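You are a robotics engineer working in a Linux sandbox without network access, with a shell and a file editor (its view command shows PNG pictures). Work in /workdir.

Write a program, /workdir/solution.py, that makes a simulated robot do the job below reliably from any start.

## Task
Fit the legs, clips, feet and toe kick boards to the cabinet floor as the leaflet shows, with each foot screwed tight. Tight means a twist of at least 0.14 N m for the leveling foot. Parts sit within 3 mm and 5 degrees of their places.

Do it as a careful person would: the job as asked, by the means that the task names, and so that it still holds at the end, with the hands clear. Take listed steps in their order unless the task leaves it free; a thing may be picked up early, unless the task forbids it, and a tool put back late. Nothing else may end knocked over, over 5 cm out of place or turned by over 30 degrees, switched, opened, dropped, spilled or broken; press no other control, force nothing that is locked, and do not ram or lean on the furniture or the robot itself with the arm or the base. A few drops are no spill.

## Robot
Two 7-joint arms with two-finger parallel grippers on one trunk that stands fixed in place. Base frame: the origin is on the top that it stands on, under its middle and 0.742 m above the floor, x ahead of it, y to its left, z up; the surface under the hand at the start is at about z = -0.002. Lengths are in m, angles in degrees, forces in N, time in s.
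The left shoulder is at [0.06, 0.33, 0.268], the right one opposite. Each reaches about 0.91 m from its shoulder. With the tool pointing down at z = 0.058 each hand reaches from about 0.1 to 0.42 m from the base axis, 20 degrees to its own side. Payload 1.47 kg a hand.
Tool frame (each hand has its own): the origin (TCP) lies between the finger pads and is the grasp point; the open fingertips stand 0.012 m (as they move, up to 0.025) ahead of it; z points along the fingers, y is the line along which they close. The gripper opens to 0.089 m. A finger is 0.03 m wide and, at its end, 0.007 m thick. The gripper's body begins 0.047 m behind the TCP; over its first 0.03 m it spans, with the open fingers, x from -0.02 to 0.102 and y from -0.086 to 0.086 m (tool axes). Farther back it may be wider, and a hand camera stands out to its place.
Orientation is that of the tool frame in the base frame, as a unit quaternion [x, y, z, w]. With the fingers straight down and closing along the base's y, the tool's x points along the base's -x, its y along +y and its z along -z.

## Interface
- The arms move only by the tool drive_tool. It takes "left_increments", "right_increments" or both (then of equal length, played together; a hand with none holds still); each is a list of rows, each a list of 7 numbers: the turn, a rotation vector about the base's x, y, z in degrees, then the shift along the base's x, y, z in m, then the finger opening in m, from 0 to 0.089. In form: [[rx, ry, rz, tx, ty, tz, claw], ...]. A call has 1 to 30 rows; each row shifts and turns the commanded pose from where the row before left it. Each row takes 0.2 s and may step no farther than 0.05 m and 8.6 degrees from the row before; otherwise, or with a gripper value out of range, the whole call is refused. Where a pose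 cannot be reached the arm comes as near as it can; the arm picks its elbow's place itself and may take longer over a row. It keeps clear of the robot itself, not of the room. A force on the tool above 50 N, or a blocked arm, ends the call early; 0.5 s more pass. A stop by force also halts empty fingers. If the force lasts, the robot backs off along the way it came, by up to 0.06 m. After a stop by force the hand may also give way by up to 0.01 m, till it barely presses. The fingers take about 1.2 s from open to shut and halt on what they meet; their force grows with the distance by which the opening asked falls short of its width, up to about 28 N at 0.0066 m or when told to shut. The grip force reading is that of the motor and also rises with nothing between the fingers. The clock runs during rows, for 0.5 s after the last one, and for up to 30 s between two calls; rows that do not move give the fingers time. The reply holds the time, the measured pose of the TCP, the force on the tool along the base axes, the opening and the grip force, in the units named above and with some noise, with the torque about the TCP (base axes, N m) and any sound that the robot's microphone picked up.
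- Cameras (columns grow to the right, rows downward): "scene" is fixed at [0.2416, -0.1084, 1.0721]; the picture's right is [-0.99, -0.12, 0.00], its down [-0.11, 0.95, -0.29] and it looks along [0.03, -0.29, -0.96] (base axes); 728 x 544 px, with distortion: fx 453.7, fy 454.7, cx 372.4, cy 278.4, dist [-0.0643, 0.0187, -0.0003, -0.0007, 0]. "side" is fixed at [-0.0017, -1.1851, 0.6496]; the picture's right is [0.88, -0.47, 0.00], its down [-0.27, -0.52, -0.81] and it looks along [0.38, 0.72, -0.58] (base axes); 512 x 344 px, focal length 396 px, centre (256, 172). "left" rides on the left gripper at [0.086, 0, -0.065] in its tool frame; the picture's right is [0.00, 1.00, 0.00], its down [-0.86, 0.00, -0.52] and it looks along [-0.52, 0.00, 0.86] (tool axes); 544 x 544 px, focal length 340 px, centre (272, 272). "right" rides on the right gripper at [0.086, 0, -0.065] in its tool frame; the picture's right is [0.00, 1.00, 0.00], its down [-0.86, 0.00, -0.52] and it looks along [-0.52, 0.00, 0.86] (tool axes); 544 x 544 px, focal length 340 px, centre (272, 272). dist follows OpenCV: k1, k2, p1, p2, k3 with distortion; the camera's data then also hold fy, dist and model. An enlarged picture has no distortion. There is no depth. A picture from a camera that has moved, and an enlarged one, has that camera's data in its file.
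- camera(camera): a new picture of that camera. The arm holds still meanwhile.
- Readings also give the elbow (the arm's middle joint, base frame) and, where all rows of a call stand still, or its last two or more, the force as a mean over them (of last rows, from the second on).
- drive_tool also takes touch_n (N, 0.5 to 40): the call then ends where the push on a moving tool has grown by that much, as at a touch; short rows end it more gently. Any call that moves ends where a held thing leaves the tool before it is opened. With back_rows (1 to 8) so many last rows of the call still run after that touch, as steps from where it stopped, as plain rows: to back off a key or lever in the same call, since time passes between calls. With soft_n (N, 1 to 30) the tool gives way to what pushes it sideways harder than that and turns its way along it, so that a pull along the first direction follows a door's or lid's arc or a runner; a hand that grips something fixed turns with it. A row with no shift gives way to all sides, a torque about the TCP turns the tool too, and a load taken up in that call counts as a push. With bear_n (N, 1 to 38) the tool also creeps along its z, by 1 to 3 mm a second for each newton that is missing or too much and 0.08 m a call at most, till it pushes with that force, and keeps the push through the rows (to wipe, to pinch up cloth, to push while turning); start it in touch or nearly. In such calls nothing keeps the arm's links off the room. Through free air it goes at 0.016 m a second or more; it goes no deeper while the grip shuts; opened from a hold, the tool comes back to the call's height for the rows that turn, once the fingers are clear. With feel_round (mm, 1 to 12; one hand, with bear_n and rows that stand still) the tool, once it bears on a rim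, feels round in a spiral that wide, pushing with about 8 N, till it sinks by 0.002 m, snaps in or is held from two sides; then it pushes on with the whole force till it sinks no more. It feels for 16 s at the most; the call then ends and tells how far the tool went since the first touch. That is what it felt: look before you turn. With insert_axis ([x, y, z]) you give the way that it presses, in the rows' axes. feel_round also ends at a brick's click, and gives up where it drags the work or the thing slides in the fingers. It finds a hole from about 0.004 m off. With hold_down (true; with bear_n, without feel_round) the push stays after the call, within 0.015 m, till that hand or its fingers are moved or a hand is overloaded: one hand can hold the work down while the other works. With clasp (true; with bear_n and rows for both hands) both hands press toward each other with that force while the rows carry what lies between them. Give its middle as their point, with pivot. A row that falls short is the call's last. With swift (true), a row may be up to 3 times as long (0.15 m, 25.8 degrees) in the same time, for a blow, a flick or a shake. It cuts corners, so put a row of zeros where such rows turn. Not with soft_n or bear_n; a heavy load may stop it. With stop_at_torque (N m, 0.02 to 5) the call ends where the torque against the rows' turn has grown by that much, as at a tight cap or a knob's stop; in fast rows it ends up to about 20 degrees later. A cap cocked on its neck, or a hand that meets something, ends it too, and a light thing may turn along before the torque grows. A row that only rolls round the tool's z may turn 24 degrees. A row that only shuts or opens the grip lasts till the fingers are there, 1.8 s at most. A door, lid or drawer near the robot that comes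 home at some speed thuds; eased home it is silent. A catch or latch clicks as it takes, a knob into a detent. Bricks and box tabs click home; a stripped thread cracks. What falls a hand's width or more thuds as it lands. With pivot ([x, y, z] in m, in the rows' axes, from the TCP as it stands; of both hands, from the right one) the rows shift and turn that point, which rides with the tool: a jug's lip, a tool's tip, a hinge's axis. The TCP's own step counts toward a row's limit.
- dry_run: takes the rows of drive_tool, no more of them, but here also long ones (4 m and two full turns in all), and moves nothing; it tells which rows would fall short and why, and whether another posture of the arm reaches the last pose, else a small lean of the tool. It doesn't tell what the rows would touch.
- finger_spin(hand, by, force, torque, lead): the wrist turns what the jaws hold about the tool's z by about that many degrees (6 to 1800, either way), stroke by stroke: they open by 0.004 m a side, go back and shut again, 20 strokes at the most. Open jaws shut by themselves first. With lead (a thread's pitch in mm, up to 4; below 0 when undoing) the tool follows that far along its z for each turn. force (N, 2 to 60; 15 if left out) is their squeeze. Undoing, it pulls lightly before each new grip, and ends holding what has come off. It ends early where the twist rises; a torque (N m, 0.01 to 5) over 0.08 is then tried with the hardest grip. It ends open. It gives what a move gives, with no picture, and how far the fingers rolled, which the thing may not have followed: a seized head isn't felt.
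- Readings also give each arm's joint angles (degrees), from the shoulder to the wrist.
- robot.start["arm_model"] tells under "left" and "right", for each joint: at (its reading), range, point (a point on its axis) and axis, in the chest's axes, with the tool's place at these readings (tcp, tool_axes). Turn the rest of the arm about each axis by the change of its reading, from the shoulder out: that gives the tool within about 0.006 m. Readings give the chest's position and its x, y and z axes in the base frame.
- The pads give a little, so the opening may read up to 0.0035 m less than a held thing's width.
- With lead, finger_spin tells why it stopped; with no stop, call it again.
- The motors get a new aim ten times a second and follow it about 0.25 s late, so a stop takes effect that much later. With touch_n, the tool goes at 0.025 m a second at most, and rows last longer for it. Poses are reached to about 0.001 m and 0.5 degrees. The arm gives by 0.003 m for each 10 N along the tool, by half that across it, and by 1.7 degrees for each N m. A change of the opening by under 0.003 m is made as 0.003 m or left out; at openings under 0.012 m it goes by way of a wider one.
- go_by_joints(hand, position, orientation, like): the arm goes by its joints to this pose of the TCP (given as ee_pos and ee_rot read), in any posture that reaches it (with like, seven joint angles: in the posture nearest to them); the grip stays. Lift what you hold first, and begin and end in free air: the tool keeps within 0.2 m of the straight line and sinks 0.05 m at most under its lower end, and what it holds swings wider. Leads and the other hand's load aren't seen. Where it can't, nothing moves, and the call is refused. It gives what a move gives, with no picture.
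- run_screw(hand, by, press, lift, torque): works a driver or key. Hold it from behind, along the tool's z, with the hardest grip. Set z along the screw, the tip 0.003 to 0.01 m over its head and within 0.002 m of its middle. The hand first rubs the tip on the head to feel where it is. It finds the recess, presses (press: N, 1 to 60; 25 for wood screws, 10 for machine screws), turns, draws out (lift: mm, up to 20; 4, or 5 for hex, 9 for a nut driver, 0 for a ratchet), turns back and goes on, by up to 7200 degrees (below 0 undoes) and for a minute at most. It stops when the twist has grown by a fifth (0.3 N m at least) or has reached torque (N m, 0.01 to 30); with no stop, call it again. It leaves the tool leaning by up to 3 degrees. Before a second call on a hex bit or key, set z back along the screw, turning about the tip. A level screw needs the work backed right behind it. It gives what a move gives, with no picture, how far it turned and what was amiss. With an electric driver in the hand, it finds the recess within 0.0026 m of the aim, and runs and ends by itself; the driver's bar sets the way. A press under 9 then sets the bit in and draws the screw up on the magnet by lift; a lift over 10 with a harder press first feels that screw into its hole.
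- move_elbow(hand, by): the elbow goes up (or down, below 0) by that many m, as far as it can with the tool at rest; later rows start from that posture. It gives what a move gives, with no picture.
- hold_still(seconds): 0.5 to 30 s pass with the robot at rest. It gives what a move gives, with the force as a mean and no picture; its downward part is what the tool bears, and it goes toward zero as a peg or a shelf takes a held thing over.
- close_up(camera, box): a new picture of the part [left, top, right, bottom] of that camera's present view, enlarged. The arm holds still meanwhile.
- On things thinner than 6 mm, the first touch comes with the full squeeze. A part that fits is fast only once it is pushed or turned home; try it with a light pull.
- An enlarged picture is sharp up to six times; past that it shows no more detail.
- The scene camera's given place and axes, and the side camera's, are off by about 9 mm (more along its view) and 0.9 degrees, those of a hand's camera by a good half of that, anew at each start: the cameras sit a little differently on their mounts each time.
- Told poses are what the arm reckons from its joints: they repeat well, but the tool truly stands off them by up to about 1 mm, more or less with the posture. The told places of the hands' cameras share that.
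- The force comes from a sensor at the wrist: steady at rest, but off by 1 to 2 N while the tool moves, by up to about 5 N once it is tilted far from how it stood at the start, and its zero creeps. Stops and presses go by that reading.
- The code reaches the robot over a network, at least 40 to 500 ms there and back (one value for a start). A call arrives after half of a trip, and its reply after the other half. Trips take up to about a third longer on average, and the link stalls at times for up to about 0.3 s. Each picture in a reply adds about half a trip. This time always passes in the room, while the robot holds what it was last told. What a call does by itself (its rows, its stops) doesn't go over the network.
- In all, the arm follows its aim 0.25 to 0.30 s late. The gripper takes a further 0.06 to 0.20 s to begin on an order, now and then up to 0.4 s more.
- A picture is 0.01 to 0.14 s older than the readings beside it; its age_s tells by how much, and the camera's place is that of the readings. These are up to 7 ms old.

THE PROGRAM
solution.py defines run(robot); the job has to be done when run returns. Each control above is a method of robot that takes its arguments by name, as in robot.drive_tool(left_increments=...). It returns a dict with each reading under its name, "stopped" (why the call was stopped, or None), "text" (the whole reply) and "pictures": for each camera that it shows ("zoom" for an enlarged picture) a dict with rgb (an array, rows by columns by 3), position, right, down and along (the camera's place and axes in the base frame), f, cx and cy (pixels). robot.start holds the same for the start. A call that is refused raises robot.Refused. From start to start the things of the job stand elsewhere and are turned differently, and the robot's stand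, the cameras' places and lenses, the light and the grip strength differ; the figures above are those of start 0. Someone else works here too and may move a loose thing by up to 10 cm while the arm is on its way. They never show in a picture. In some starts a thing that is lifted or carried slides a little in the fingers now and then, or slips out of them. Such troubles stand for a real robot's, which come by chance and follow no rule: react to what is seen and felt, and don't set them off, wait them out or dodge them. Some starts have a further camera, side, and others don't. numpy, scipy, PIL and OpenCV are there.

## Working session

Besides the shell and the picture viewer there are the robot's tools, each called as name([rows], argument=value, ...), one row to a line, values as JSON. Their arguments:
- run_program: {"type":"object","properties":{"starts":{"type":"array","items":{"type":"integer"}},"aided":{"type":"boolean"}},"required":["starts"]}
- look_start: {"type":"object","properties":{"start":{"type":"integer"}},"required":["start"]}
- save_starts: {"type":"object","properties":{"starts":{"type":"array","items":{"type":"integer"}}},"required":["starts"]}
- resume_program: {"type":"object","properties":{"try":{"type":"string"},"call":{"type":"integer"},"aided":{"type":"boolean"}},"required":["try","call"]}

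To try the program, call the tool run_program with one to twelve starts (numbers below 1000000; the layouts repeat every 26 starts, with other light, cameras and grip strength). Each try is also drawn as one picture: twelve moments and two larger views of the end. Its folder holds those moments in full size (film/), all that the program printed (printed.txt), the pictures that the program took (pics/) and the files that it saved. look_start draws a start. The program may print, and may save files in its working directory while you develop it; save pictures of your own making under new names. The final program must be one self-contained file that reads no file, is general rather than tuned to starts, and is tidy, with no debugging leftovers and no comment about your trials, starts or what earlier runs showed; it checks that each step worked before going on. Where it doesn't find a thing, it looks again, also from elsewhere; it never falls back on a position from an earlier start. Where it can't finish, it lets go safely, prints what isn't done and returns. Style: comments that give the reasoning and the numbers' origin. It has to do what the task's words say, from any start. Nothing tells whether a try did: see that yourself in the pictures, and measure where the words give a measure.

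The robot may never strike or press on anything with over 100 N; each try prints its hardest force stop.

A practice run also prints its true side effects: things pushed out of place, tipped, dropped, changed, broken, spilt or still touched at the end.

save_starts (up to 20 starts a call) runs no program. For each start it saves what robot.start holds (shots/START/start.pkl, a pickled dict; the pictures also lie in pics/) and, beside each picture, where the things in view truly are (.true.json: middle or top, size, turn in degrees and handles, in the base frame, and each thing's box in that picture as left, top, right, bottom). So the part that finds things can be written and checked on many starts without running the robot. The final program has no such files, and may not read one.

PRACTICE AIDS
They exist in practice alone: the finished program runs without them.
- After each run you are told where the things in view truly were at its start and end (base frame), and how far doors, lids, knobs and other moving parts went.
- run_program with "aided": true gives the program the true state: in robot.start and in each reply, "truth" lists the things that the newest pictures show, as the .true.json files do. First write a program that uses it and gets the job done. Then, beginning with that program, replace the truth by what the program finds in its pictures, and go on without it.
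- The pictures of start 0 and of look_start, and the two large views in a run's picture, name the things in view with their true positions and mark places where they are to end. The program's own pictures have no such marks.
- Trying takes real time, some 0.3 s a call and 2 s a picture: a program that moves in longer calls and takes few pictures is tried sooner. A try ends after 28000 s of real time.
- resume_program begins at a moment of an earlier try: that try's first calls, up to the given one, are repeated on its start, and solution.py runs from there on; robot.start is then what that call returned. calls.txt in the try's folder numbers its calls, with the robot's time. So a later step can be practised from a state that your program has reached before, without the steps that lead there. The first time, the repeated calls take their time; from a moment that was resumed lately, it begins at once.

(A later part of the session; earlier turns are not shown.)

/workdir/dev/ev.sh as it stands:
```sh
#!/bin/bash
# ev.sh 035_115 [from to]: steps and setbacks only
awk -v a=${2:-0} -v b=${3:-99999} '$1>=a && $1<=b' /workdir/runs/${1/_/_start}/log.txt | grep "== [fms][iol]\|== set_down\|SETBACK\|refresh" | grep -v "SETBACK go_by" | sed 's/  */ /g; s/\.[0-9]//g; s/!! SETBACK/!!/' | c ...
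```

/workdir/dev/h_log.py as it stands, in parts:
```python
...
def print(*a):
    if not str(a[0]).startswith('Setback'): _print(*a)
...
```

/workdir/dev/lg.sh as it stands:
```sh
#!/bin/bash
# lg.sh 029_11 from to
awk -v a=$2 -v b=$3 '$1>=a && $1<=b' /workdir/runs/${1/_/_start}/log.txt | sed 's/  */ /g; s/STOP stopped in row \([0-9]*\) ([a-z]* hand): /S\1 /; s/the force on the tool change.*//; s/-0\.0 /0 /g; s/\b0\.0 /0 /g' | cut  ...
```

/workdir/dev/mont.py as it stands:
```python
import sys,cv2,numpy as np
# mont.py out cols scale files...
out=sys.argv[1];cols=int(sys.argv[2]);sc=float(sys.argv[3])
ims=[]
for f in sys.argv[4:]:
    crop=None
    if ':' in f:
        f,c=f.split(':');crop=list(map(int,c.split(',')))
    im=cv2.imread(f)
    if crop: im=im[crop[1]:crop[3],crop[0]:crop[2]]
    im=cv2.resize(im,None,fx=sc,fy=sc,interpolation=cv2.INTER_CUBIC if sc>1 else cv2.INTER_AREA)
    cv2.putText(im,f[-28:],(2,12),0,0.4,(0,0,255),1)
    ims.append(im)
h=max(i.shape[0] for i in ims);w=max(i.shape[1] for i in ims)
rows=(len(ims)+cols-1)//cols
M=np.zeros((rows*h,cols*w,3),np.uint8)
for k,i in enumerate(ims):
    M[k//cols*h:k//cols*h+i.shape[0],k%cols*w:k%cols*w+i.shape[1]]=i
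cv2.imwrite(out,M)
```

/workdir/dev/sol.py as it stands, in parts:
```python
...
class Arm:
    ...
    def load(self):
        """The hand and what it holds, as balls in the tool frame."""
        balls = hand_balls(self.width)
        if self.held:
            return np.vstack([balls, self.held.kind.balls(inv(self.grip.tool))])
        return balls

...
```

```bash
cd /workdir && for s in 107 115 116; do echo "=== $s"; W=130 dev/ev.sh 037_$s | grep -v "== fit_part\|== finish" | head -40; done
```

```text
=== 107
97 == move_aside right clip[160 -301 -5|4 t0] g119 [217 139 -5|-135 t0]
111 == set_down right [217 139 -5|-135 t0]
127 !! FORCED DROP leg [407 -294 158|89 t0]
129 !! a leg slipped out of the fingers
142 refresh 4 views; gone new leg[410 -315 9|-94 t76]
214 == move_aside right leg[410 -315 9|-94 t76] g11 [97 -108 10|0 t90]
226 == set_down right [97 -108 10|0 t90]
247 !! FORCED DROP leg [296 -22 155|-176 t6]
249 !! a leg slipped out of the fingers
253 !! the left arm has no clear way
259 refresh 3 views; gone board[311 25 0|-165 t0] board stand[311 25 -5|14 t0] new board[310 25 1|-165 t12] board stand[310 26 -5|
336 !! FORCED DROP clip [375 -349 159|-4 t1]
338 !! a clip slipped out of the fingers
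351 refresh 4 views; gone new clip[373 -346 -5|-8 t0]
351 == move_aside right clip[373 -346 -5|-8 t0] g83 [129 -108 -5|0 t0]
363 == set_down right [129 -108 -5|0 t0]
605 !! no foot can be found and reached
617 refresh 4 views; gone new
617 !! no foot can be found and reached
629 refresh 4 views; gone new
629 !! no foot can be found and reached
641 refresh 4 views; gone new
641 !! no foot can be found and reached
653 refresh 4 views; gone new
653 !! no foot can be found and reached
=== 115
121 !! a leg slipped out of the fingers
135 refresh 4 views; gone new leg[193 228 -8|48 t0]
192 !! FORCED DROP leg [196 230 133|-131 t0]
194 !! a leg slipped out of the fingers
207 refresh 4 views; gone new leg[198 232 -8|32 t0]
299 == move_aside right clip[153 -410 -8|-135 t0] g70 [109 -88 -8|0 t0]
312 == set_down right [109 -88 -8|0 t0]
562 !! a foot is not where it was
574 refresh 4 views; gone new
659 !! FORCED DROP board [297 -119 145|-40 t0]
661 !! a board slipped out of the fingers
674 refresh 4 views; gone new board[305 -91 12|-44 t13]
707 refresh 4 views; gone new
=== 116
151 !! a leg slipped out of the fingers
165 refresh 4 views; gone new leg[306 76 -1|17 t0]
191 !! a clip is not where it was
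204 refresh 4 views; gone clip[113 -581 -1|-78 t0] new clip[118 -483 -1|-79 t0]
262 !! FORCED DROP clip [283 -275 182|-176 t0]
264 !! a clip slipped out of the fingers
277 refresh 4 views; gone new clip[100 -210 -1|-19 t0]
277 == move_aside right clip[118 -484 -1|-79 t0] g3 [99 -554 -1|0 t0]
291 == set_down right [99 -554 -1|0 t0]
319 == move_aside right clip[100 -210 -1|-19 t0] g106 [169 -24 -1|0 t0]
329 !! FORCED DROP clip [150 -82 160|-5 t0]
331 !! a clip slipped out of the fingers
344 refresh 4 views; gone new clip[139 -91 -1|-115 t0]
637 !! FORCED DROP board [439 -367 158|87 t0]
639 !! a board slipped out of the fingers
652 refresh 4 views; gone new
702 refresh 19 views; gone new
716 !! the hand met something on its way down
717 == set_down right [90 -801 -1|0 t0]
736 refresh 4 views; gone new
786 refresh 19 views; gone new
799 !! the hand met something on its way down
800 == set_down right [90 -801 -1|0 t0]
819 refresh 4 views; gone new board[530 -407 7|93 t77]
838 !! a board did not go in
839 == set_down right [90 -801 -1|0 t0]
857 refresh 4 views; gone new
879 !! no board can be found and reached
891 refresh 4 views; gone board[444 -343 16|96 t0] new
942 refresh 19 views; gone new
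942 !! no board can be found and reached
```

```bash
cd /workdir && for s in 105 106 110 111 113 121 154; do echo "=== $s"; W=125 dev/ev.sh 037_$s | grep -v "== fit_part\|== finish\|slipped out\|== set_down" | awk '/no board can be/{n++; if(n>1) exit} {print}' ; done; grep -n "STOP" runs/037_start115/log.txt | grep -i "above\|50 N\|blocked" | cut -c1-250 | head
```

```text
=== 105
84 == slide left cabinet floor[273 -309 -5|176 t0] g0 [307 -318 -5|176 t0]
92 !! a cabinet floor is not where it was
108 refresh 4 views; gone new
108 == slide right cabinet floor[285 -337 -5|176 t0] g0 [304 -332 -5|176 t0]
132 !! FORCED DROP leg [384 -363 155|-171 t2]
147 refresh 4 views; gone new leg[355 -349 26|-146 t89]
161 !! FORCED DROP leg [455 -257 134|102 t1]
176 refresh 4 views; gone new leg[466 -257 8|5 t85]
179 == move_aside left leg[466 -257 8|5 t85] g35 [380 38 9|90 t90]
257 !! a leg is not where it was
271 refresh 4 views; gone new
293 == move_aside right leg[355 -350 26|-146 t89] g11 [197 0 9|0 t90]
312 == move_aside right leg[197 0 9|0 t90] g8 [240 0 -5|0 t0]
446 !! FORCED DROP foot [345 -434 207|68 t0]
461 refresh 4 views; gone new foot[349 -429 11|-112 t2]
781 !! FORCED DROP board [272 -133 140|-172 t0]
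796 refresh 4 views; gone board stand[271 -131 -5|8 t0] new board[252 -40 -0|8 t75] board stand[270 -130 -5|7 t0]
796 !! no board can be found and reached
808 refresh 4 views; gone new
=== 106
110 !! FORCED DROP leg [352 219 141|103 t0]
125 refresh 4 views; gone leg[437 212 0|23 t0] new leg[430 221 15|70 t90] leg[445 217 7|7 t34]
186 !! FORCED DROP leg [258 83 243|106 t14]
201 refresh 4 views; gone new leg[279 74 15|-126 t90]
288 !! a cabinet floor is not where it was
307 refresh 4 views; gone new
373 == move_aside left leg[345 209 15|-132 t90] g12 [289 205 15|45 t90]
415 == move_aside left leg[445 217 7|7 t34] g11 [329 205 15|45 t90]
525 == move_aside right clip[194 -331 0|-85 t0] g112 [167 18 0|135 t0]
534 !! the hand has no room at the clip
553 refresh 4 views; gone new
553 == move_aside right clip[149 25 0|0 t0] g0 [152 18 0|45 t0]
563 !! FORCED DROP clip [152 18 147|39 t0]
578 refresh 4 views; gone new clip[149 11 0|13 t0]
578 == move_aside right clip[149 11 0|13 t0] g0 [152 18 0|45 t0]
830 == move_aside right foot[413 -386 22|-82 t90] g10 [396 -534 3|0 t51]
841 !! it is not clear how the foot lies in the fingers
859 refresh 4 views; gone new
935 !! FORCED DROP board [357 -246 153|26 t0]
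950 refresh 4 views; gone board stand[371 -320 0|5 t0] new
1985 19 views; gone new
1985 fit_part right board[334 97 5|170 t0] g0 [0 -101 18|0 t0]
2047 no board can be found and reached
2062 4 views; gone new board stand[394 -291 0|-179 t0]
2133 19 views; gone board stand[394 -291 0|-179 t0] new
=== 110
142 == move_aside right leg[87 -237 -7|35 t0] g71 [180 -42 -7|0 t0]
151 !! FORCED DROP leg [150 -113 156|-170 t5]
166 refresh 4 views; gone new leg[172 -139 7|-124 t90]
166 == move_aside right leg[172 -139 7|-124 t90] g55 [149 -72 7|45 t90]
178 !! the hand has no room at the leg
197 refresh 4 views; gone new
228 !! FORCED DROP clip [431 -479 176|-19 t1]
243 refresh 4 views; gone new clip[410 -500 -7|-124 t0]
250 !! a clip is not where it was
263 refresh 4 views; gone clip[143 -524 -7|169 t0] new clip[78 -566 -7|166 t0]
314 !! FORCED DROP clip [426 -455 140|-104 t2]
329 refresh 4 views; gone new clip[417 -491 -7|-67 t0]
680 !! FORCED DROP board [285 -305 155|-54 t0]
695 refresh 4 views; gone new board[326 -342 13|-47 t9]
739 refresh 4 views; gone new
=== 111
178 !! FORCED DROP leg [211 -92 161|58 t3]
193 refresh 4 views; gone new leg[172 -120 11|95 t90]
193 == move_aside right leg[172 -120 11|95 t90] g11 [77 -105 11|0 t90]
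268 !! FORCED DROP clip [396 -346 164|89 t1]
283 refresh 4 views; gone new clip[391 -345 -3|-179 t0]
328 == move_aside right clip[391 -345 -3|-179 t0] g66 [109 -105 -3|0 t0]
505 !! FORCED DROP foot [445 -123 201|162 t0]
520 refresh 4 views; gone new foot[443 -124 13|94 t2]
597 == move_aside right foot[180 -411 0|-173 t51] g7 [106 -115 0|0 t51]
719 !! FORCED DROP board [239 -112 157|-81 t0]
734 refresh 4 views; gone new board[192 -84 16|-70 t83]
734 !! no board can be found and reached
746 refresh 4 views; gone new
=== 113
108 !! FORCED DROP leg [401 211 154|71 t0]
123 refresh 4 views; gone new leg[402 205 -6|65 t0]
136 !! the left arm has no clear way
149 refresh 4 views; gone new
196 !! a leg is not where it was
212 refresh 4 views; gone new
303 == move_aside right clip[124 -215 -6|-152 t0] g76 [112 94 -6|45 t0]
327 refresh 4 views; gone new clip[118 -223 -3|-104 t1]
327 == move_aside right clip[311 -325 -6|6 t0] g66 [309 -387 -6|0 t0]
350 refresh 4 views; gone new clip[306 -328 -6|6 t0]
350 == move_aside left clip[119 -222 -3|-105 t1] g9 [99 112 -6|0 t0]
395 == move_aside right clip[306 -328 -6|6 t0] g19 [309 -387 -6|0 t0]
584 !! FORCED DROP foot [377 -233 149|-13 t0]
599 refresh 4 views; gone new foot[339 -239 15|106 t90]
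599 == move_aside right foot[446 -215 15|92 t90] g23 [106 -107 -2|0 t51]
613 !! it is not clear how the foot lies in the fingers
631 refresh 4 views; gone new
704 == move_aside right foot[340 -239 15|106 t90] g11 [320 -387 -2|45 t51]
716 !! the hand has no room at the foot
718 !! FORCED DROP foot [337 -237 164|-120 t89]
733 refresh 4 views; gone new foot[385 -207 28|180 t0]
733 == move_aside right foot[385 -207 28|180 t0] g40 [102 -107 15|0 t90]
748 !! it is not clear how the foot lies in the fingers
768 refresh 4 views; gone new
768 == move_aside left foot[101 -105 15|-39 t90] g6 [106 -107 -2|0 t51]
867 !! FORCED DROP board [296 286 148|-149 t0]
882 refresh 4 views; gone board stand[342 263 -6|178 t0] new
930 refresh 19 views; gone new board[344 228 17|28 t88]
950 !! no board can be found and reached
962 refresh 4 views; gone new
=== 121
83 == slide left cabinet floor[297 -338 -7|175 t0] g0 [312 -338 -7|175 t0]
219 !! FORCED DROP clip [367 -320 156|65 t8]
234 refresh 4 views; gone new clip[352 -349 9|123 t0]
279 == slide right clip[352 -349 9|123 t0] g-1 [339 -342 9|123 t0]
573 !! FORCED DROP foot [301 -306 275|21 t12]
588 refresh 4 views; gone new foot[369 -183 27|-168 t0]
588 == move_aside right foot[369 -183 27|-168 t0] g39 [122 -118 14|0 t90]
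608 == move_aside right foot[122 -118 14|0 t90] g6 [116 -118 -3|0 t51]
619 !! FORCED DROP foot [121 -137 140|160 t68]
634 refresh 4 views; gone new foot[130 -139 27|180 t0]
634 == move_aside right foot[130 -139 27|180 t0] g39 [112 -118 14|0 t90]
654 == move_aside right foot[112 -118 14|0 t90] g6 [116 -118 -3|0 t51]
773 !! FORCED DROP board [290 86 132|-25 t0]
788 refresh 4 views; gone new board[290 80 -7|-22 t0]
823 refresh 4 views; gone new
=== 154
87 == slide right cabinet floor[282 -417 -6|94 t0] g0 [286 -431 -6|94 t0]
166 !! FORCED DROP leg [352 -244 155|78 t7]
181 refresh 4 views; gone new leg[270 -273 8|-32 t90]
204 == slide right leg[355 -267 8|147 t90] g-1 [311 -255 8|147 t90]
215 == move_aside right leg[313 -255 8|119 t90] g62 [277 -77 8|0 t90]
234 == move_aside right leg[277 -77 8|-90 t90] g11 [127 -67 8|0 t90]
252 == move_aside right leg[127 -67 8|0 t90] g8 [170 -67 -6|0 t0]
390 !! FORCED DROP foot [300 -560 209|5 t0]
405 refresh 4 views; gone new foot[352 -563 36|79 t32]
405 == move_aside right foot[352 -563 36|79 t32] g40 [312 -827 15|0 t90]
419 !! it is not clear how the foot lies in the fingers
438 refresh 4 views; gone new
511 !! FORCED DROP foot [223 -866 135|11 t0]
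526 refresh 4 views; gone new foot[218 -859 -2|-56 t51]
592 == move_aside right foot[314 -682 -2|85 t51] g6 [206 -817 -2|0 t51]
595 !! a foot is not where it was
607 refresh 4 views; gone new
607 == move_aside right foot[314 -683 -2|84 t51] g6 [206 -817 -2|0 t51]
688 == move_aside right foot[314 -829 15|-5 t90] g8 [316 -827 -2|0 t51]
807 !! FORCED DROP board [268 -218 161|-173 t8]
822 refresh 4 views; gone board stand[282 -207 -6|170 t0] new
879 refresh 21 views; gone new
879 !! no board can be found and reached
891 refresh 4 views; gone new
948 refresh 21 views; gone new
```

```bash
cd /workdir && cat dev/t_stuck.py; python3 dev/t_stuck.py runs/037_start107 473 -496 2>&1 | tail -20
```

```text
import sys; sys.path.insert(0,'/workdir/dev')
from t_plan import *
def restore(run,n=None):
    S,M,P=setup(run); V=pickle.load(open(f'/workdir/runs/{run}/views.pkl','rb')); r=V[-1] if n is None else next(v for v in V if v['n']>=n)
    S.things=[Thing(KK[a],p) for a,p,s in r['things']]; S.floor=S.things[0]
    for t,(a,p,s),h in zip(S.things,r['things'],r['home']):
        t.home=h
        if s: t.seat=min(SEATS[t.kind],key=lambda q:norm((S.floor.pose@q)[:2,3]-p[:2,3]))
    return S,M,P
def why(S,M,P,t):
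    k=t.kind; R=[]
    for i,g in enumerate(GRIPS[k]):
        for sp in np.arange(0,360,360/k.spins):
            T=t.pose@turn('z',sp)@g.tool; b=g.balls(); c=apply(T[None],b[:,:3])
            if abs(T[2,1])>.14 or T[2,2]>-.5: continue
            a1=clearance(c,b[:,3],COLUMNS)[0]-SELF_ROOM; a2=clearance(c,b[:,3],S.obstacles(t))[0]-HAND_ROOM
            o=min((o for o in S.things if o is not t),key=lambda o:clearance(c,b[:,3],o.blocks())[0])
            rr=[max(M.room(a,p,b,S.obstacles(t))) if len(p:=a.postures(T)) else -99 for a in M.arms] if min(a1,a2)>-15 else [-99,-99]
            R.append((max(rr),i,sp,a1,a2,rr,o.kind.name))
    for r in sorted(R,reverse=True)[:6]: g=GRIPS[k][r[1]]; print('g%d spin %d col %.1f blocks %.1f'%r[1:5],r[6],np.round(r[5],1),'fits',g.fits,'w',g.width,g.tool[:3,3],g.tool[:3,2])
    print([(a.name,[i for i,q in enumerate(GRIPS[k]) if q is g]) for a,g in P.takes(t,t.pose,GRIPS[k])])
    for f in P.direct,P.detour,P.towing,P.clearing:
        t0=time.time(); p=f(t); print(f.__name__,'%.0fs'%(time.time()-t0),p and (p.thing.kind.name,p.arm.name,p.goal[:3,3],p.goal[2,:3]))
if __name__=='__main__':
    S,M,P=restore(sys.argv[1],int(sys.argv[4]) if len(sys.argv)>4 else None); x,y=map(int,sys.argv[2:4])
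    why(S,M,P,min(S.things[1:],key=lambda t:norm(t.middle()[:2]-[x,y])))
Traceback (most recent call last):
  File "/workdir/dev/t_stuck.py", line 25, in <module>
    S,M,P=restore(sys.argv[1],int(sys.argv[4]) if len(sys.argv)>4 else None); x,y=map(int,sys.argv[2:4])
          ~~~~~~~^^^^^^^^^^^^^^^^^^^^^^^^^^^^^^^^^^^^^^^^^^^^^^^^^^^^^^^^^^^
  File "/workdir/dev/t_stuck.py", line 4, in restore
    S,M,P=setup(run); V=pickle.load(open(f'/workdir/runs/{run}/views.pkl','rb')); r=V[-1] if n is None else next(v for v in V if v['n']>=n)
          ~~~~~^^^^^
  File "/workdir/dev/t_plan.py", line 6, in setup
    views,S=ldany(n); M=Mover(Rb,S); w=Watcher(S,M); S.mat=w.map_mat(views); P=Planner(S,M)
            ~~~~~^^^
  File "/workdir/dev/vt.py", line 64, in ldany
    V=list(rv(n).values()); i=next(i for i,v in enumerate(V) if len(v.S.things)>1); views,S=V[:i],V[i].S
           ~~^^^
  File "/workdir/dev/vt.py", line 48, in rv
    V=pickle.load(open(glob.glob(f'/workdir/runs/{run}/views.pkl')[0],'rb')); cams={}; out={}
                       ~~~~~~~~~~~~~~~~~~~~~~~~~~~~~~~~~~~~~~~~~~~^^^
IndexError: list index out of range
```

```bash
cd /workdir && python3 dev/t_stuck.py 037_start107 473 -496 2>&1 | tail -14; dev/ev.sh 037_107 | grep foot | head; ls runs/037_start107 runs/037_start107/film; grep -n "force on the tool" runs/037_start115/log.txt | cut -c1-260 | head -5; head -c 600 runs/037_start115/calls.txt
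```

```text
g26 spin 0 col 48.0 blocks -1.2 foot holder [ -1.2 -99. ] fits True w 43.8 [-7.    0.   47.78] [ 0. -0. -1.]
g13 spin 180 col 48.0 blocks -1.2 foot holder [ -1.2 -99. ] fits True w 43.8 [ 7.    0.   47.78] [ 0. -0. -1.]
g0 spin 0 col 48.0 blocks -1.2 foot holder [ -1.2 -99. ] fits True w 43.8 [ 0.    0.   47.78] [ 0. -0. -1.]
g0 spin 180 col 48.0 blocks -1.2 foot holder [ -1.2 -99. ] fits True w 43.8 [ 0.    0.   47.78] [ 0. -0. -1.]
g13 spin 0 col 48.0 blocks -1.4 foot holder [ -1.4 -99. ] fits True w 43.8 [ 7.    0.   47.78] [ 0. -0. -1.]
g26 spin 180 col 48.0 blocks -1.4 foot holder [ -1.4 -99. ] fits True w 43.8 [-7.    0.   47.78] [ 0. -0. -1.]
[]
direct 0s None
detour 0s None
towing 1s None
clearing 1s None
416 == fit_part right foot[75 -456 -5|0 t0] g2 [-90 -52 86|0 t0]
436 == finish right foot[405 -251 90|89 t0] g0 [-90 -52 86|0 t0]
482 == fit_part right foot[189 -478 -5|11 t0] g0 [-90 52 86|0 t0]
500 == finish right foot[301 -249 93|89 t0] g0 [-90 52 86|0 t0]
541 == fit_part right foot[469 -597 -5|0 t0] g0 [90 -52 86|0 t0]
560 == finish right foot[408 -70 90|89 t0] g0 [90 -52 86|0 t0]
605 !! no foot can be found and reached
617 !! no foot can be found and reached
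629 !! no foot can be found and reached
641 !! no foot can be found and reached
runs/037_start107:
calls.txt
film
film.png
log.txt
pics
printed.txt
solution.py
views.pkl

runs/037_start107/film:
00_0s.png
01_41s.png
02_88s.png
03_129s.png
04_215s.png
05_336s.png
06_471s.png
07_730s.png
08_855s.png
09_1013s.png
10_1247s.png
11_1417s.png
37:  87  145.9    r d18(0.0 0.0 0.0 -36.0) to3 [313.0 -27.5 33.0|99.1 t0.0] F -0.2 0.0 0.5 T0.00 w0.0 STOP stopped in row 16 (right hand): the force on the tool change
82: 109  224.9    l d8(0.1 -0.4 0.0 -21.2) to26 [350.3 68.6 86.1|99.2 t0.1] F -0.4 -0.7 0.2 T0.01 w30.0 STOP stopped in row 8 (left hand): the force on the tool changed 
130: 152  313.6    l d7(0.3 -0.7 0.5 -19.9) to26 [247.7 51.7 87.6|99.3 t0.1] F -0.5 -0.7 0.0 T0.02 w30.0 STOP stopped in row 7 (left hand): the force on the tool changed 
157: 177  369.9    r d7(0.2 0.4 -0.0 -20.4) to26 [378.5 -110.7 86.5|98.8 t0.2] F 0.1 -0.2 0.7 T0.01 w30.0 STOP stopped in row 6 (right hand): the force on the tool changed
207: 225  472.1    l d7(-0.0 -0.3 0.1 -20.2) to26 [276.9 -125.4 86.0|-170.9 t20.2] F -0.1 -0.3 -0.2 T-0.01 w30.0 STOP stopped in row 7 (left hand): the force on the tool changed 
1 1.7 s drive_tool
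2 5.8 s go_by_joints
3 7.1 s hold_still
4 10.7 s go_by_joints
5 12.1 s hold_still
6 12.4 s camera
7 16.0 s go_by_joints
8 17.3 s hold_still
9 17.6 s camera
10 20.5 s go_by_joints
11 21.8 s hold_still
12 22.1 s camera
13 25.0 s go_by_joints
14 26.3 s hold_still
15 26.6 s camera
16 29.7 s go_by_joints
17 31.0 s hold_still
18 31.3 s camera
19 34.0 s go_by_joints
20 35.4 s hold_still
21 35.7 s camera
22 37.7 s go_by_joints
23 40.2 s go_by_joints
24 41.5 s hold_still
25 43.5 s go_by_joints
26 44.8 s hold_still
27 45.1 s camera
28 47.9 s go_by_joints
29 49.2 s hold_still
30 49.5 s
```

```bash
cd /workdir && grep -n "to38\|changed by [45][0-9]" runs/037_start115/log.txt | cut -c1-260 | head -5; tail -n 3 runs/037_start115/printed.txt; cat dev/h_log.py; python3 dev/mont.py v/a.jpg 1 1 runs/037_start107/film/08_855s.png; python3 - <<'E'
import pickle,numpy as np
V=pickle.load(open('/workdir/runs/037_start107/views.pkl','rb'))
for a,p,s in V[-1]['things']:
    if a in('foot','foot holder'): print(a,np.round(p[:3,3],1),np.round(np.degrees(np.arccos(p[2,2])),1))
E
```

```text
All parts are fitted.
# ---- dev logging hook
import pickle,time,traceback
_LOG=None; _ST=dict(t=0,n=0,truth={},views=[],F=None)
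_print=print
def print(*a):
    if not str(a[0]).startswith('Setback'): _print(*a)
PATIENCE=5
def _log(*a): _print('%4d %6.1f'%(_ST['n'],_ST['t']),*a,file=_LOG,flush=True)
def _f(v,k=1): return ' '.join(('%%.%df'%k)%x for x in np.ravel(v))
def _p(T): return '[%s|%.1f t%.1f]'%(_f(T[:3,3]),heading(T),np.degrees(np.arccos(min(abs(T[2,2]),1))))
class _Robot:
    def __init__(s,r): s.r=r; s.start=r.start; s.Refused=r.Refused
    def __getattr__(s,name):
        def f(**k):
            _ST['n']+=1
            try: rep=getattr(s.r,name)(**k)
            except s.Refused as e: _log('REFUSED',name,e,'from',_f(_ST['J'].mover.busy.joints),'to',_f(np.array(k.get('like',0))*_ST['J'].mover.busy.signs),'w',_ST['J'].mover.busy.width); raise
            _ST['t']=rep.get('time_s',_ST['t']); h=k.get('hand') or next((x[:-11] for x in k if x.endswith('_increments')),None)
            if rep.get('truth') and rep.get('pictures'): _ST['truth']=rep['truth']
            if h and h+'_ee_pos' in rep:
                T=shift(*1000*np.array(rep[h+'_ee_pos'])); T[:3,:3]=Rotation.from_quat(rep[h+'_ee_rot']).as_matrix()
                rows=k.get(h+'_increments'); o={a:b for a,b in k.items() if a in('touch_n','bear_n','stop_at_torque','feel_round','soft_n')}
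                _log('  ',h[0],'go' if rows is None else 'd%d(%s)'%(len(rows),_f(np.sum(rows,0)[2:6]*[1,1e3,1e3,1e3])),' '.join('%s%s'%(a[:2],b) for a,b in o.items()),_p(T),'F',_f(rep[h+'_force']),'T%.2f'%rep[h+'_torque'][2],'w%.1f'%(1000*rep[h+'_gripper_width']),'STOP '+rep['stopped'][:60]+(' .. '+rep['stopped'][60:260] if 'feel_round' in k else '') if rep['stopped'] else '',*[l for l in rep['text'].split('\n') if l.startswith('heard')])
            return rep
        return f
def _wrap(cls,name,show):
    g=getattr(cls,name)
    def f(s,*a,**k):
        before=show(s,None,*a) if show else _log('==',name,*[x.kind.name+_p(x.pose) if isinstance(x,Thing) else x.name if isinstance(x,(Arm,Kind)) else 'g%d'%[i for G in GRIPS.values() for i,q in enumerate(G) if q is x][0] if isinstance(x,Grip) else _p(x) if isinstance(x,np.ndarray) and x.shape==(4,4) else '' for x in a])
        r=g(s,*a,**k)
        if show: show(s,(before,r),*a)
        return r
    setattr(cls,name,f)
def _true(t):
    c=[(1000*np.array(x['centre']),x) for x in _ST['truth'] if x['name'].split()[-1]==t.kind.name.split()[-1]]
    if not c: return ''
    c,x=min(c,key=lambda c:norm(c[0]-t.middle())); return 'true-est %s tilt %s'%(_f(c-t.middle()),x['tilt'])
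def _confirm(s,r,t,views,*a):
    if r is None: return t.pose
    _log('  confirm',t.kind.name,r[1],'m%.2f'%match(t.kind,t.pose,views,s.blocks(t)),'step',_f(step_to(r[0],t.pose)),_true(t))
def _hold(s,r,arm,view):
    if r is None: return arm.grip.tool
    m=shift(*arm.held.kind.middle); T=arm.tool@inv(arm.grip.tool)
    _log('  hold m%.2f slid %.1f'%(edge_match(arm.held.kind,T,[view],()),r[1]),'step',_f(step_to(inv(r[0])@m,inv(arm.grip.tool)@m)[[0,1,2,4]]),_true(Thing(arm.held.kind,T)))
def _pic(s,r,arm,*a):
    if r is None: return
    v=r[1]; S=s.scene
    _ST['views'].append(dict(n=_ST['n'],arm=arm.name,pic={k:x for k,x in _ST['pic'].items() if k!='rgb'},png=cv2.imencode('.png',_ST['pic']['rgb'],[cv2.IMWRITE_PNG_COMPRESSION,1])[1],balls=np.float32(v.balls),tool=arm.tool,error=v.camera.error,table=S.table,truth=_ST['truth'],
        things=[(t.kind.name,t.pose,t.seat is not None) for t in S.things],held=S.things.index(arm.held) if arm.held else None,hold=arm.grip and inv(arm.grip.tool),grip=arm.grip and tuple(arm.grip),home=[t.home for t in S.things]))
_vi=View.__init__
def _vinit(s,p,*a): _ST['pic']=p; _vi(s,p,*a)
View.__init__=_vinit
def _survey(s,r):
    if r is None: return _log('== survey')
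    _log('table %.2f'%s.scene.table,*[_f(step_to(np.eye(4),c.error),2)+';' for c in s.cameras.values()])
    for t in s.scene.things: _log('  ',t.kind.name,_p(t.pose))
_wrap(Scene,'confirm',_confirm); _wrap(Fitter,'check_hold',_hold); _wrap(Watcher,'picture',_pic); _wrap(Watcher,'survey',_survey)
def _plan(s,r,p):
    if r is None: _log('==',_ST['nm'],p.arm.name,p.thing.kind.name+_p(p.thing.pose),'g%d'%([i for i,q in enumerate(GRIPS[p.thing.kind]) if q is p.grip]+[-1])[0],_p(p.goal))
for _n in 'fit_part finish move_aside slide'.split():
    _wrap(Fitter,_n,lambda s,r,p,n=_n:(_ST.update(nm=n),_plan(s,r,p)))
for _n in 'set_in set_down'.split(): _wrap(Fitter,_n,None)
def _refresh(s,r,*a):
    if r is None: return list(s.things)
    _log('  refresh',len(a[0]),'views; gone',*[t.kind.name+_p(t.pose) for t in r[0] if t not in s.things],'new',*[t.kind.name+_p(t.pose)+'S'*(t.seat is not None) for t in s.things if t not in r[0]])
_wrap(Scene,'refresh',_refresh)
_si=Setback.__init__
def _sinit(s,m): _log('!! SETBACK',m); _si(s,m)
Setback.__init__=_sinit
_ji=Job.__init__
def _jinit(s,r): _ST['J']=s; _ji(s,r)
Job.__init__=_jinit
_run=run
def run(robot):
    global _LOG
    _LOG=open('log.txt','w'); t=time.time(); c=time.process_time()
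    try: _run(_Robot(robot))
    except Exception as e: _log(traceback.format_exc()); print('CRASH',repr(e)[:200])
    _log('end real %.0f cpu %.0f'%(time.time()-t,time.process_time()-c)); pickle.dump(_ST['views'],open('views.pkl','wb'))
foot holder [ 365.3 -508.5   -5. ] 0.0
foot [ 406.8 -250.4   79.7] 0.0
foot [ 302.4 -249.1   79.8] 0.0
foot [ 473.4 -495.3   -2.1] 1.2
foot [408.9 -70.2  80.2] 0.0
```

View /workdir/v/a.jpg

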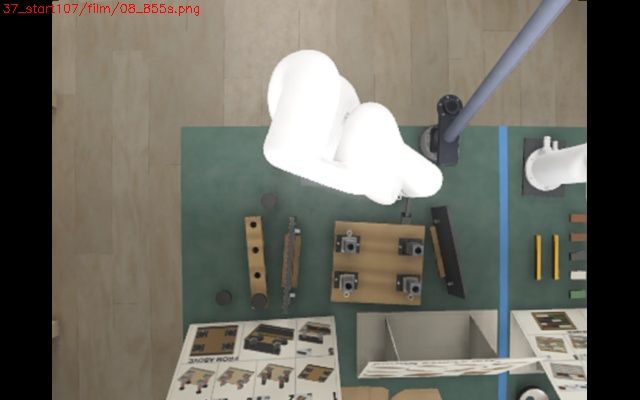

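```bash
cd /workdir && grep -n "STOP" runs/037_start115/log.txt | sed 's/  */ /g' | cut -d' ' -f2-9,14- | cut -c1-150 | grep -v "to2 \|to8 \|to2.5\|to3 " | head -30; python3 dev/mont.py v/a.jpg 3 1.3 $(for s in 105 106 111 113 116 154; do ls runs/037_start$s/film/11_* | sed 's/$/:140,90,590,400/'; done) 2>&1 | tail -1; head -20 dev/mont.py
```

```text
109 224.9 l d8(0.1 -0.4 0.0 -21.2) to26 F -0.4 -0.7 0.2 T0.01 w30.0 STOP stopped in row 8 (left hand): the force on the tool changed 
121 249.8 l d8(0.0 0.0 0.0 140.0) [193.5 -0.5 0.0 -0.4 T0.03 w0.0 STOP stopped in row 5 (left hand): the held thing left the tool; 
152 313.6 l d7(0.3 -0.7 0.5 -19.9) to26 F -0.5 -0.7 0.0 T0.02 w30.0 STOP stopped in row 7 (left hand): the force on the tool changed 
177 369.9 r d7(0.2 0.4 -0.0 -20.4) to26 F 0.1 -0.2 0.7 T0.01 w30.0 STOP stopped in row 6 (right hand): the force on the tool changed
225 472.1 l d7(-0.0 -0.3 0.1 -20.2) to26 F -0.1 -0.3 -0.2 T-0.01 w30.0 STOP stopped in row 7 (left hand): the force on the tool changed 
251 529.8 r d25(-0.4 0.2 -0.3 -72.8) to26 F -1.5 -0.4 2.3 T-0.21 w42.1 STOP stopped in row 25 (right hand): the force on the tool passed
273 581.9 r d26(-0.2 -1.0 0.2 -77.7) to26 F 0.3 -0.3 1.0 T0.01 w40.2 STOP stopped in row 26 (right hand): the force on the tool change
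296 635.6 r d25(0.0 -1.1 -1.7 -74.3) to26 F -0.1 0.7 1.7 T-0.01 w40.2 STOP stopped in row 25 (right hand): the force on the tool change
338 730.1 r d27(0.1 -1.6 1.1 -78.6) to26 F -0.1 -1.0 1.6 T0.00 w40.2 STOP stopped in row 27 (right hand): the force on the tool change
395 882.8 r d30(-120.0 0.0 0.0 0.0) be6 t0.3] F -0.2 -0.6 1.3 T0.00 w43.3 STOP stopped in row 8 (right hand): the torque grew by the amount
456 1023.6 r d30(-120.0 0.0 0.0 0.0) be6 t0.5] F -0.1 -0.4 1.0 T0.00 w43.7 STOP stopped in row 7 (right hand): the torque grew by the amount
524 1182.9 l d30(-120.0 0.0 0.0 0.0) be6 t0.5] F -2.5 -0.5 0.4 T-0.01 w44.1 STOP stopped in row 7 (left hand): the torque grew by the amount 
606 1364.2 r d30(-120.0 0.0 0.0 0.0) be6 t0.3] F 0.3 -0.7 0.8 T-0.01 w43.7 STOP stopped in row 7 (right hand): the torque grew by the amount
641 1433.1 l d6(-0.2 -0.3 -0.3 -16.0) to26 F -1.6 -1.8 -2.7 T0.02 w12.1 STOP stopped in row 6 (left hand): the force on the tool changed 
692 1540.5 r d6(0.0 -0.0 -0.1 -15.7) to26 F 0.8 -0.3 -1.9 T0.00 w12.1 STOP stopped in row 5 (right hand): the force on the tool changed
import sys,cv2,numpy as np
# mont.py out cols scale files...
out=sys.argv[1];cols=int(sys.argv[2]);sc=float(sys.argv[3])
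ims=[]
for f in sys.argv[4:]:
    crop=None
    if ':' in f:
        f,c=f.split(':');crop=list(map(int,c.split(',')))
    im=cv2.imread(f)
    if crop: im=im[crop[1]:crop[3],crop[0]:crop[2]]
    im=cv2.resize(im,None,fx=sc,fy=sc,interpolation=cv2.INTER_CUBIC if sc>1 else cv2.INTER_AREA)
    cv2.putText(im,f[-28:],(2,12),0,0.4,(0,0,255),1)
    ims.append(im)
h=max(i.shape[0] for i in ims);w=max(i.shape[1] for i in ims)
rows=(len(ims)+cols-1)//cols
M=np.zeros((rows*h,cols*w,3),np.uint8)
for k,i in enumerate(ims):
    M[k//cols*h:k//cols*h+i.shape[0],k%cols*w:k%cols*w+i.shape[1]]=i
cv2.imwrite(out,M)
```

View /workdir/v/a.jpg

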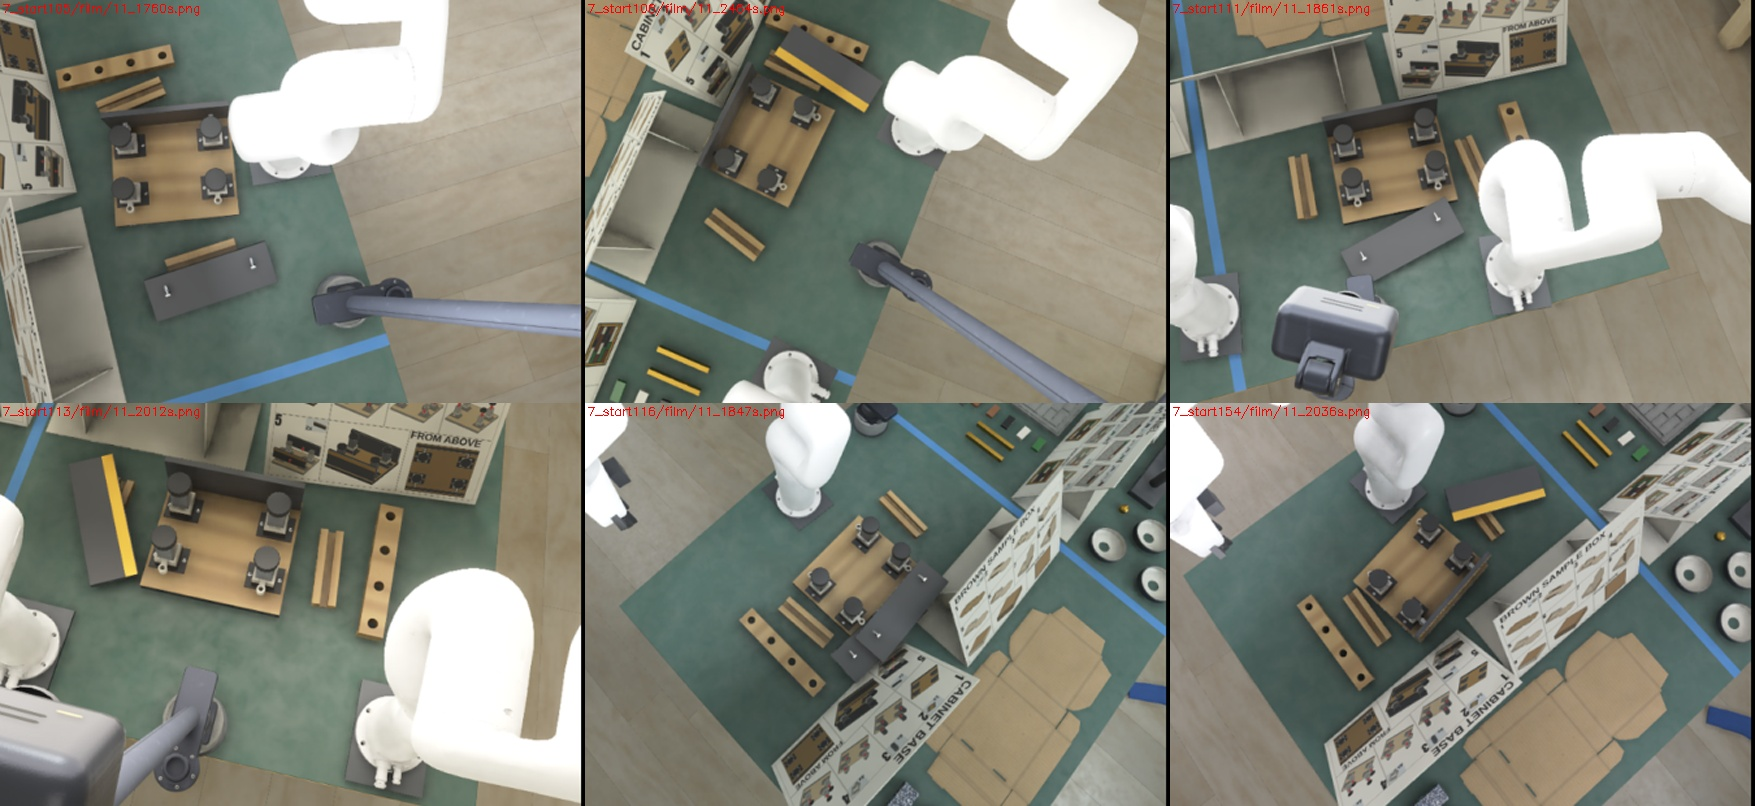

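```bash
cd /workdir && W=200 dev/lg.sh 037_115 247 254; for f in runs/0[1-3]*/log.txt; do grep -B2 "slipped out" $f | awk -v f=$(dirname $f | cut -c6-) '/FORCED/{fd=1} /slipped out/{ if(!fd) print f, $6, prev; fd=0} {prev=$0}' ; done | sed 's/  */ /g' | cut -d' ' -f1,2,4- | sed 's/F .* w/w/; s/STOP stopped//' | cut -c1-130
```

```text
247 r d5(-0.1 5.6 -4.2 -18.8) to5 [377.8 -114.8 135.3|8.0 t10.8] F -0.1 0 0.5 T0.00 w40.2 
248 r d15(-0.3 -0.5 -0.1 -14.7) to2 [377.5 -114.4 126.4|7.8 t10.9] F 0.1 -0.2 0.9 T0.00 w40.2 S11 
249 r d9(-0.2 -8.4 5.5 -1.5) [369.5 -108.5 125.2|8.5 t15.1] F 0.4 -0.6 1.4 T0.01 w40.2 
250 r d11(0.3 1.6 -1.9 -10.5) to8 [370.9 -110.1 117.5|9.3 t15.3] F -1.1 0.8 7.1 T0.01 w40.2 
251 r d25(-0.4 0.2 -0.3 -72.8) to26 [371.4 -110.2 54.7|8.7 t15.6] F -1.5 -0.4 2.3 T-0.21 w42.1 S25 the force on the tool passed
252 r d1(0 0 0 0.0) [372.2 -110.0 54.6|8.7 t15.6] F 0.1 -0.1 0.5 T0.01 w58.5 
253 r d6(0 0 0 147.7) [372.4 -109.8 202.3|8.7 t15.6] F 0.1 0.1 0.4 T0.00 w58.5 
254 confirm cabinet floor True m0.76 step -0.4 -0.4 0 0 0 -0.2 true-est 1.8 0.3 0.4 tilt 0
254 confirm clip True m0.59 step 0.2 0.2 0 0 0 0 true-est 2.0 0.6 -0.1 tilt 0
254 == fit_part right clip[417.9 -470.9 -8.9|-154.1 t0.0] g0 [-90.0 52.3 39.0|90.0 t0.0]
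018_start13 leg 160.3 r d8(0.0 0.0 0.0 140.0) [308.6 157.6 140.2|47.2 t0.5] w0.0  in row 5 (right hand): the held thing left the t
018_start13 foot 1350.5 r d1(0.0 0.0 0.0 7.4) [351.3 153.2 182.3|44.1 t20.9] w0.0 
018_start7 clip 473.1 r d8(0.0 0.0 0.0 140.0) [396.8 -533.0 157.0|11.0 t0.5] w12.4  in row 8 (right hand): the held thing left the
021_start0 leg 225.8 r go [275.4 -373.2 240.3|105.4 t19.5] w0.0  (right hand): the held thing left the tool; the comm heard: thud
021_start5 leg 301.0 r d5(0.0 0.0 0.0 90.0) [415.2 -79.2 144.4|11.0 t0.1] w0.0  in row 5 (right hand): the held thing left the too
022_start0 leg 301.1 r go [313.8 -123.2 243.2|49.7 t1.3] w0.0  (right hand): the held thing left the tool; the comm heard: thud
022_start5 leg 185.9 r go [413.5 -431.3 236.1|93.8 t0.2] w0.0  (right hand): the held thing left the tool; the comm heard: thud
029_start14 leg 199.7 l d8(0.0 0.0 0.0 140.0) [126.9 163.8 208.0|175.8 t19.9] w0.0  in row 8 (left hand): the held thing left the 
029_start22 clip 468.4 r d8(0.0 0.0 0.0 140.0) [256.2 -487.3 120.9|-67.6 t0.5] w12.5  in row 6 (right hand): the held thing left t
029_start22 foot 1272.3 r go [474.9 -490.3 186.5|45.3 t1.6] w0.0  (right hand): the held thing left the tool; the comm heard: thud
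029_start22 board 1565.5 r d8(0.0 0.0 0.0 140.0) [367.4 -297.6 190.1|0.2 t0.4] w0.0  in row 6 (right hand): the held thing left th
035_start113 clip 509.2 r go [310.5 407.5 160.9|89.8 t34.9] w0.0 
035_start115 clip 597.9 r d8(0.0 0.0 0.0 140.0) [485.7 -450.4 96.1|-154.6 t0.1] w4.3  in row 5 (right hand): the held thing left t
035_start115 clip 701.2 r go [419.1 -58.0 459.8|130.7 t30.8] w28.9  (right hand): the held thing left the tool; the comm heard: th
035_start118 leg 209.6 l go [414.9 319.4 222.0|-151.9 t0.3] w0.0  (left hand): the held thing left the tool; the comma heard: thud
035_start123 clip 509.6 r go [372.6 -250.9 267.2|20.1 t7.1] w0.0  (right hand): the held thing left the tool; the comm heard: thud
035_start129 leg 263.1 r d8(0.0 0.0 0.0 140.0) [421.8 -10.2 157.5|129.3 t0.3] w0.0  in row 5 (right hand): the held thing left the
036_start105 leg 222.3 r d1(0.0 0.0 0.0 0.0) [390.5 -362.0 230.3|-171.0 t13.9] w0.0 
036_start105 leg 262.4 r d1(0.0 0.0 0.0 0.0) [456.0 -267.7 211.2|95.6 t3.7] w0.0 
036_start106 leg 204.4 l d1(0.0 0.0 0.0 0.0) [359.4 189.3 219.5|104.9 t7.5] w0.0 
036_start106 leg 333.7 l d1(0.0 0.0 0.0 0.0) [271.0 97.7 316.5|104.9 t25.7] w0.0 
036_start107 leg 258.9 r d1(0.0 0.0 0.0 0.0) [410.8 -301.1 232.3|98.7 t3.8] w0.0 
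036_start107 leg 463.6 r d1(0.0 0.0 0.0 0.0) [303.0 -140.6 228.1|177.4 t31.3] w0.0 
036_start107 clip 678.3 r d1(0.0 0.0 0.0 0.0) [361.3 -504.6 177.4|-130.4 t4.8] w0.0 
036_start110 leg 288.9 r d1(0.0 0.0 0.0 0.0) [155.8 -137.0 204.8|111.7 t41.6] w0.0 
036_start111 leg 425.3 l d1(0.0 0.0 0.0 0.0) [330.2 139.4 225.3|69.0 t8.9] w0.0 
036_start113 leg 191.2 l d1(0.0 0.0 0.0 0.0) [395.2 189.1 228.2|82.1 t1.1] w0.0 
036_start115 clip 403.3 r d1(0.0 0.0 0.0 0.0) [161.3 -479.5 162.8|-171.7 t15.7] w0.0 
036_start116 foot 496.1 r d1(0.0 0.0 0.0 0.0) [418.3 -420.6 278.5|-86.3 t12.8] w0.0 
036_start116 foot 798.3 r d1(0.0 0.0 0.0 0.0) [416.2 -400.4 284.1|129.4 t5.2] w0.0 
036_start121 clip 412.1 r d1(0.0 0.0 0.0 0.0) [356.7 -423.1 179.7|16.1 t13.1] w0.0 
036_start121 foot 926.6 r d1(0.0 0.0 0.0 0.0) [408.1 -437.0 246.4|65.4 t6.9] w0.0 
036_start154 leg 303.6 r d1(0.0 0.0 0.0 0.0) [333.7 -252.5 229.6|80.0 t22.1] w0.0 
037_start105 leg 255.7 r d1(0.0 0.0 0.0 0.0) [388.2 -372.8 231.1|-171.5 t14.1] w0.0 
037_start105 leg 305.3 r d1(0.0 0.0 0.0 0.0) [445.6 -264.3 209.6|96.2 t20.9] w0.0 
037_start105 foot 898.1 r d1(0.0 0.0 0.0 0.0) [363.5 -415.2 261.4|65.3 t5.8] w0.0 
037_start105 board 1600.2 r d1(0.0 0.0 0.0 0.0) [276.0 -143.6 227.5|-172.7 t6.8] w0.0 
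037_start106 leg 202.4 l d1(0.0 0.0 0.0 0.0) [358.8 189.1 218.0|104.9 t8.1] w0.0 
037_start106 leg 347.5 l d1(0.0 0.0 0.0 0.0) [271.5 95.4 312.8|105.0 t26.2] w0.0 
037_start106 clip 1077.2 r d1(0.0 0.0 0.0 0.0) [159.2 2.2 179.5|39.7 t10.0] w0.0 
037_start106 board 1898.2 r d1(0.0 0.0 0.0 0.0) [349.7 -229.9 241.2|26.8 t2.6] w0.0 
037_start107 leg 258.3 r d1(0.0 0.0 0.0 0.0) [410.5 -301.0 234.2|98.5 t3.8] w0.0 
037_start107 leg 504.9 l d1(0.0 0.0 0.0 0.0) [287.6 -35.9 231.7|178.4 t35.2] w0.0 
037_start107 clip 719.1 r d1(0.0 0.0 0.0 0.0) [374.4 -345.2 186.6|-10.8 t5.8] w0.0 
037_start110 leg 291.4 r d1(0.0 0.0 0.0 0.0) [187.5 -85.2 235.5|-168.8 t43.1] w0.0 
037_start110 clip 424.3 r d1(0.0 0.0 0.0 0.0) [431.2 -472.2 201.8|-20.9 t6.6] w0.0 
037_start110 clip 601.0 r d1(0.0 0.0 0.0 0.0) [426.9 -435.1 172.1|-102.7 t16.1] w0.0 
037_start110 board 1370.4 r d1(0.0 0.0 0.0 0.0) [264.6 -330.6 237.5|-48.7 t1.4] w0.0 
037_start111 leg 403.9 r d1(0.0 0.0 0.0 0.0) [216.3 -81.6 235.1|62.2 t9.5] w0.0 
037_start111 clip 613.9 r d1(0.0 0.0 0.0 0.0) [390.1 -337.3 191.2|87.6 t3.4] w0.0 
037_start111 foot 1209.5 r d1(0.0 0.0 0.0 0.0) [440.5 -114.2 252.0|161.9 t3.9] w0.0 
037_start111 board 1729.9 r d1(0.0 0.0 0.0 0.0) [231.3 -101.7 243.0|-79.7 t4.3] w0.0 
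037_start113 leg 194.6 l d1(0.0 0.0 0.0 0.0) [394.8 189.7 229.5|61.9 t1.5] w0.0 
037_start113 clip 574.3 r d8(0.0 0.0 0.0 140.0) [108.5 -204.7 93.4|-62.9 t34.6] w25.2  in row 5 (right hand): the held thing left 
037_start113 clip 621.6 r d8(0.0 0.0 0.0 140.0) [321.8 -324.8 157.0|97.1 t0.1] w37.6  in row 8 (right hand): the held thing left t
037_start113 foot 1138.5 r d1(0.0 0.0 0.0 0.0) [365.0 -212.2 206.2|-19.4 t3.9] w0.0 
037_start113 foot 1406.5 r d1(0.0 0.0 0.0 0.0) [328.5 -211.3 182.1|102.1 t22.2] w0.0 
037_start113 board 1714.9 l d1(0.0 0.0 0.0 0.0) [295.6 286.7 234.0|-146.6 t7.8] w0.0 
037_start115 leg 249.8 l d8(0.0 0.0 0.0 140.0) [193.5 234.4 140.6|-145.3 t20.0] w0.0  in row 5 (left hand): the held thing left th
037_start115 leg 404.9 l d1(0.0 0.0 0.0 0.0) [199.0 212.2 209.9|-131.9 t24.3] w0.0 
037_start115 board 1474.9 r d1(0.0 0.0 0.0 0.0) [283.9 -107.7 230.9|-35.2 t0.7] w0.0 
037_start116 leg 275.9 r d8(0.0 0.0 0.0 140.0) [301.2 74.8 146.8|17.2 t0.3] w0.0  in row 5 (right hand): the held thing left the t
037_start116 clip 497.6 r d1(0.0 0.0 0.0 0.0) [266.7 -261.1 200.6|176.9 t2.1] w0.0 
037_start116 clip 640.2 r d1(0.0 0.0 0.0 0.0) [167.1 -69.5 181.5|77.6 t18.1] w0.0 
037_start116 board 1282.8 r d1(0.0 0.0 0.0 0.0) [442.2 -351.0 244.6|88.3 t6.0] w0.0 
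037_start121 clip 413.3 r d1(0.0 0.0 0.0 0.0) [383.9 -310.5 188.6|64.2 t9.8] w0.0 
037_start121 foot 1106.8 r d1(0.0 0.0 0.0 0.0) [310.9 -310.3 322.2|20.8 t8.6] w0.0 
037_start121 foot 1218.7 r d1(0.0 0.0 0.0 0.0) [143.6 -122.6 177.3|178.9 t20.2] w0.0 
037_start121 board 1544.3 r d1(0.0 0.0 0.0 0.0) [281.4 62.1 220.5|-19.0 t3.0] w0.0 
037_start154 leg 295.7 r d1(0.0 0.0 0.0 0.0) [333.3 -253.3 229.5|79.6 t21.7] w0.0 
037_start154 foot 779.8 r d1(0.0 0.0 0.0 0.0) [302.8 -557.0 258.5|0.7 t2.8] w0.0 
037_start154 foot 1018.5 r d1(0.0 0.0 0.0 0.0) [224.7 -840.5 189.8|15.6 t2.8] w0.0 
037_start154 board 1649.8 r d1(0.0 0.0 0.0 0.0) [272.7 -183.7 249.7|7.9 t8.4] w0.0 
```

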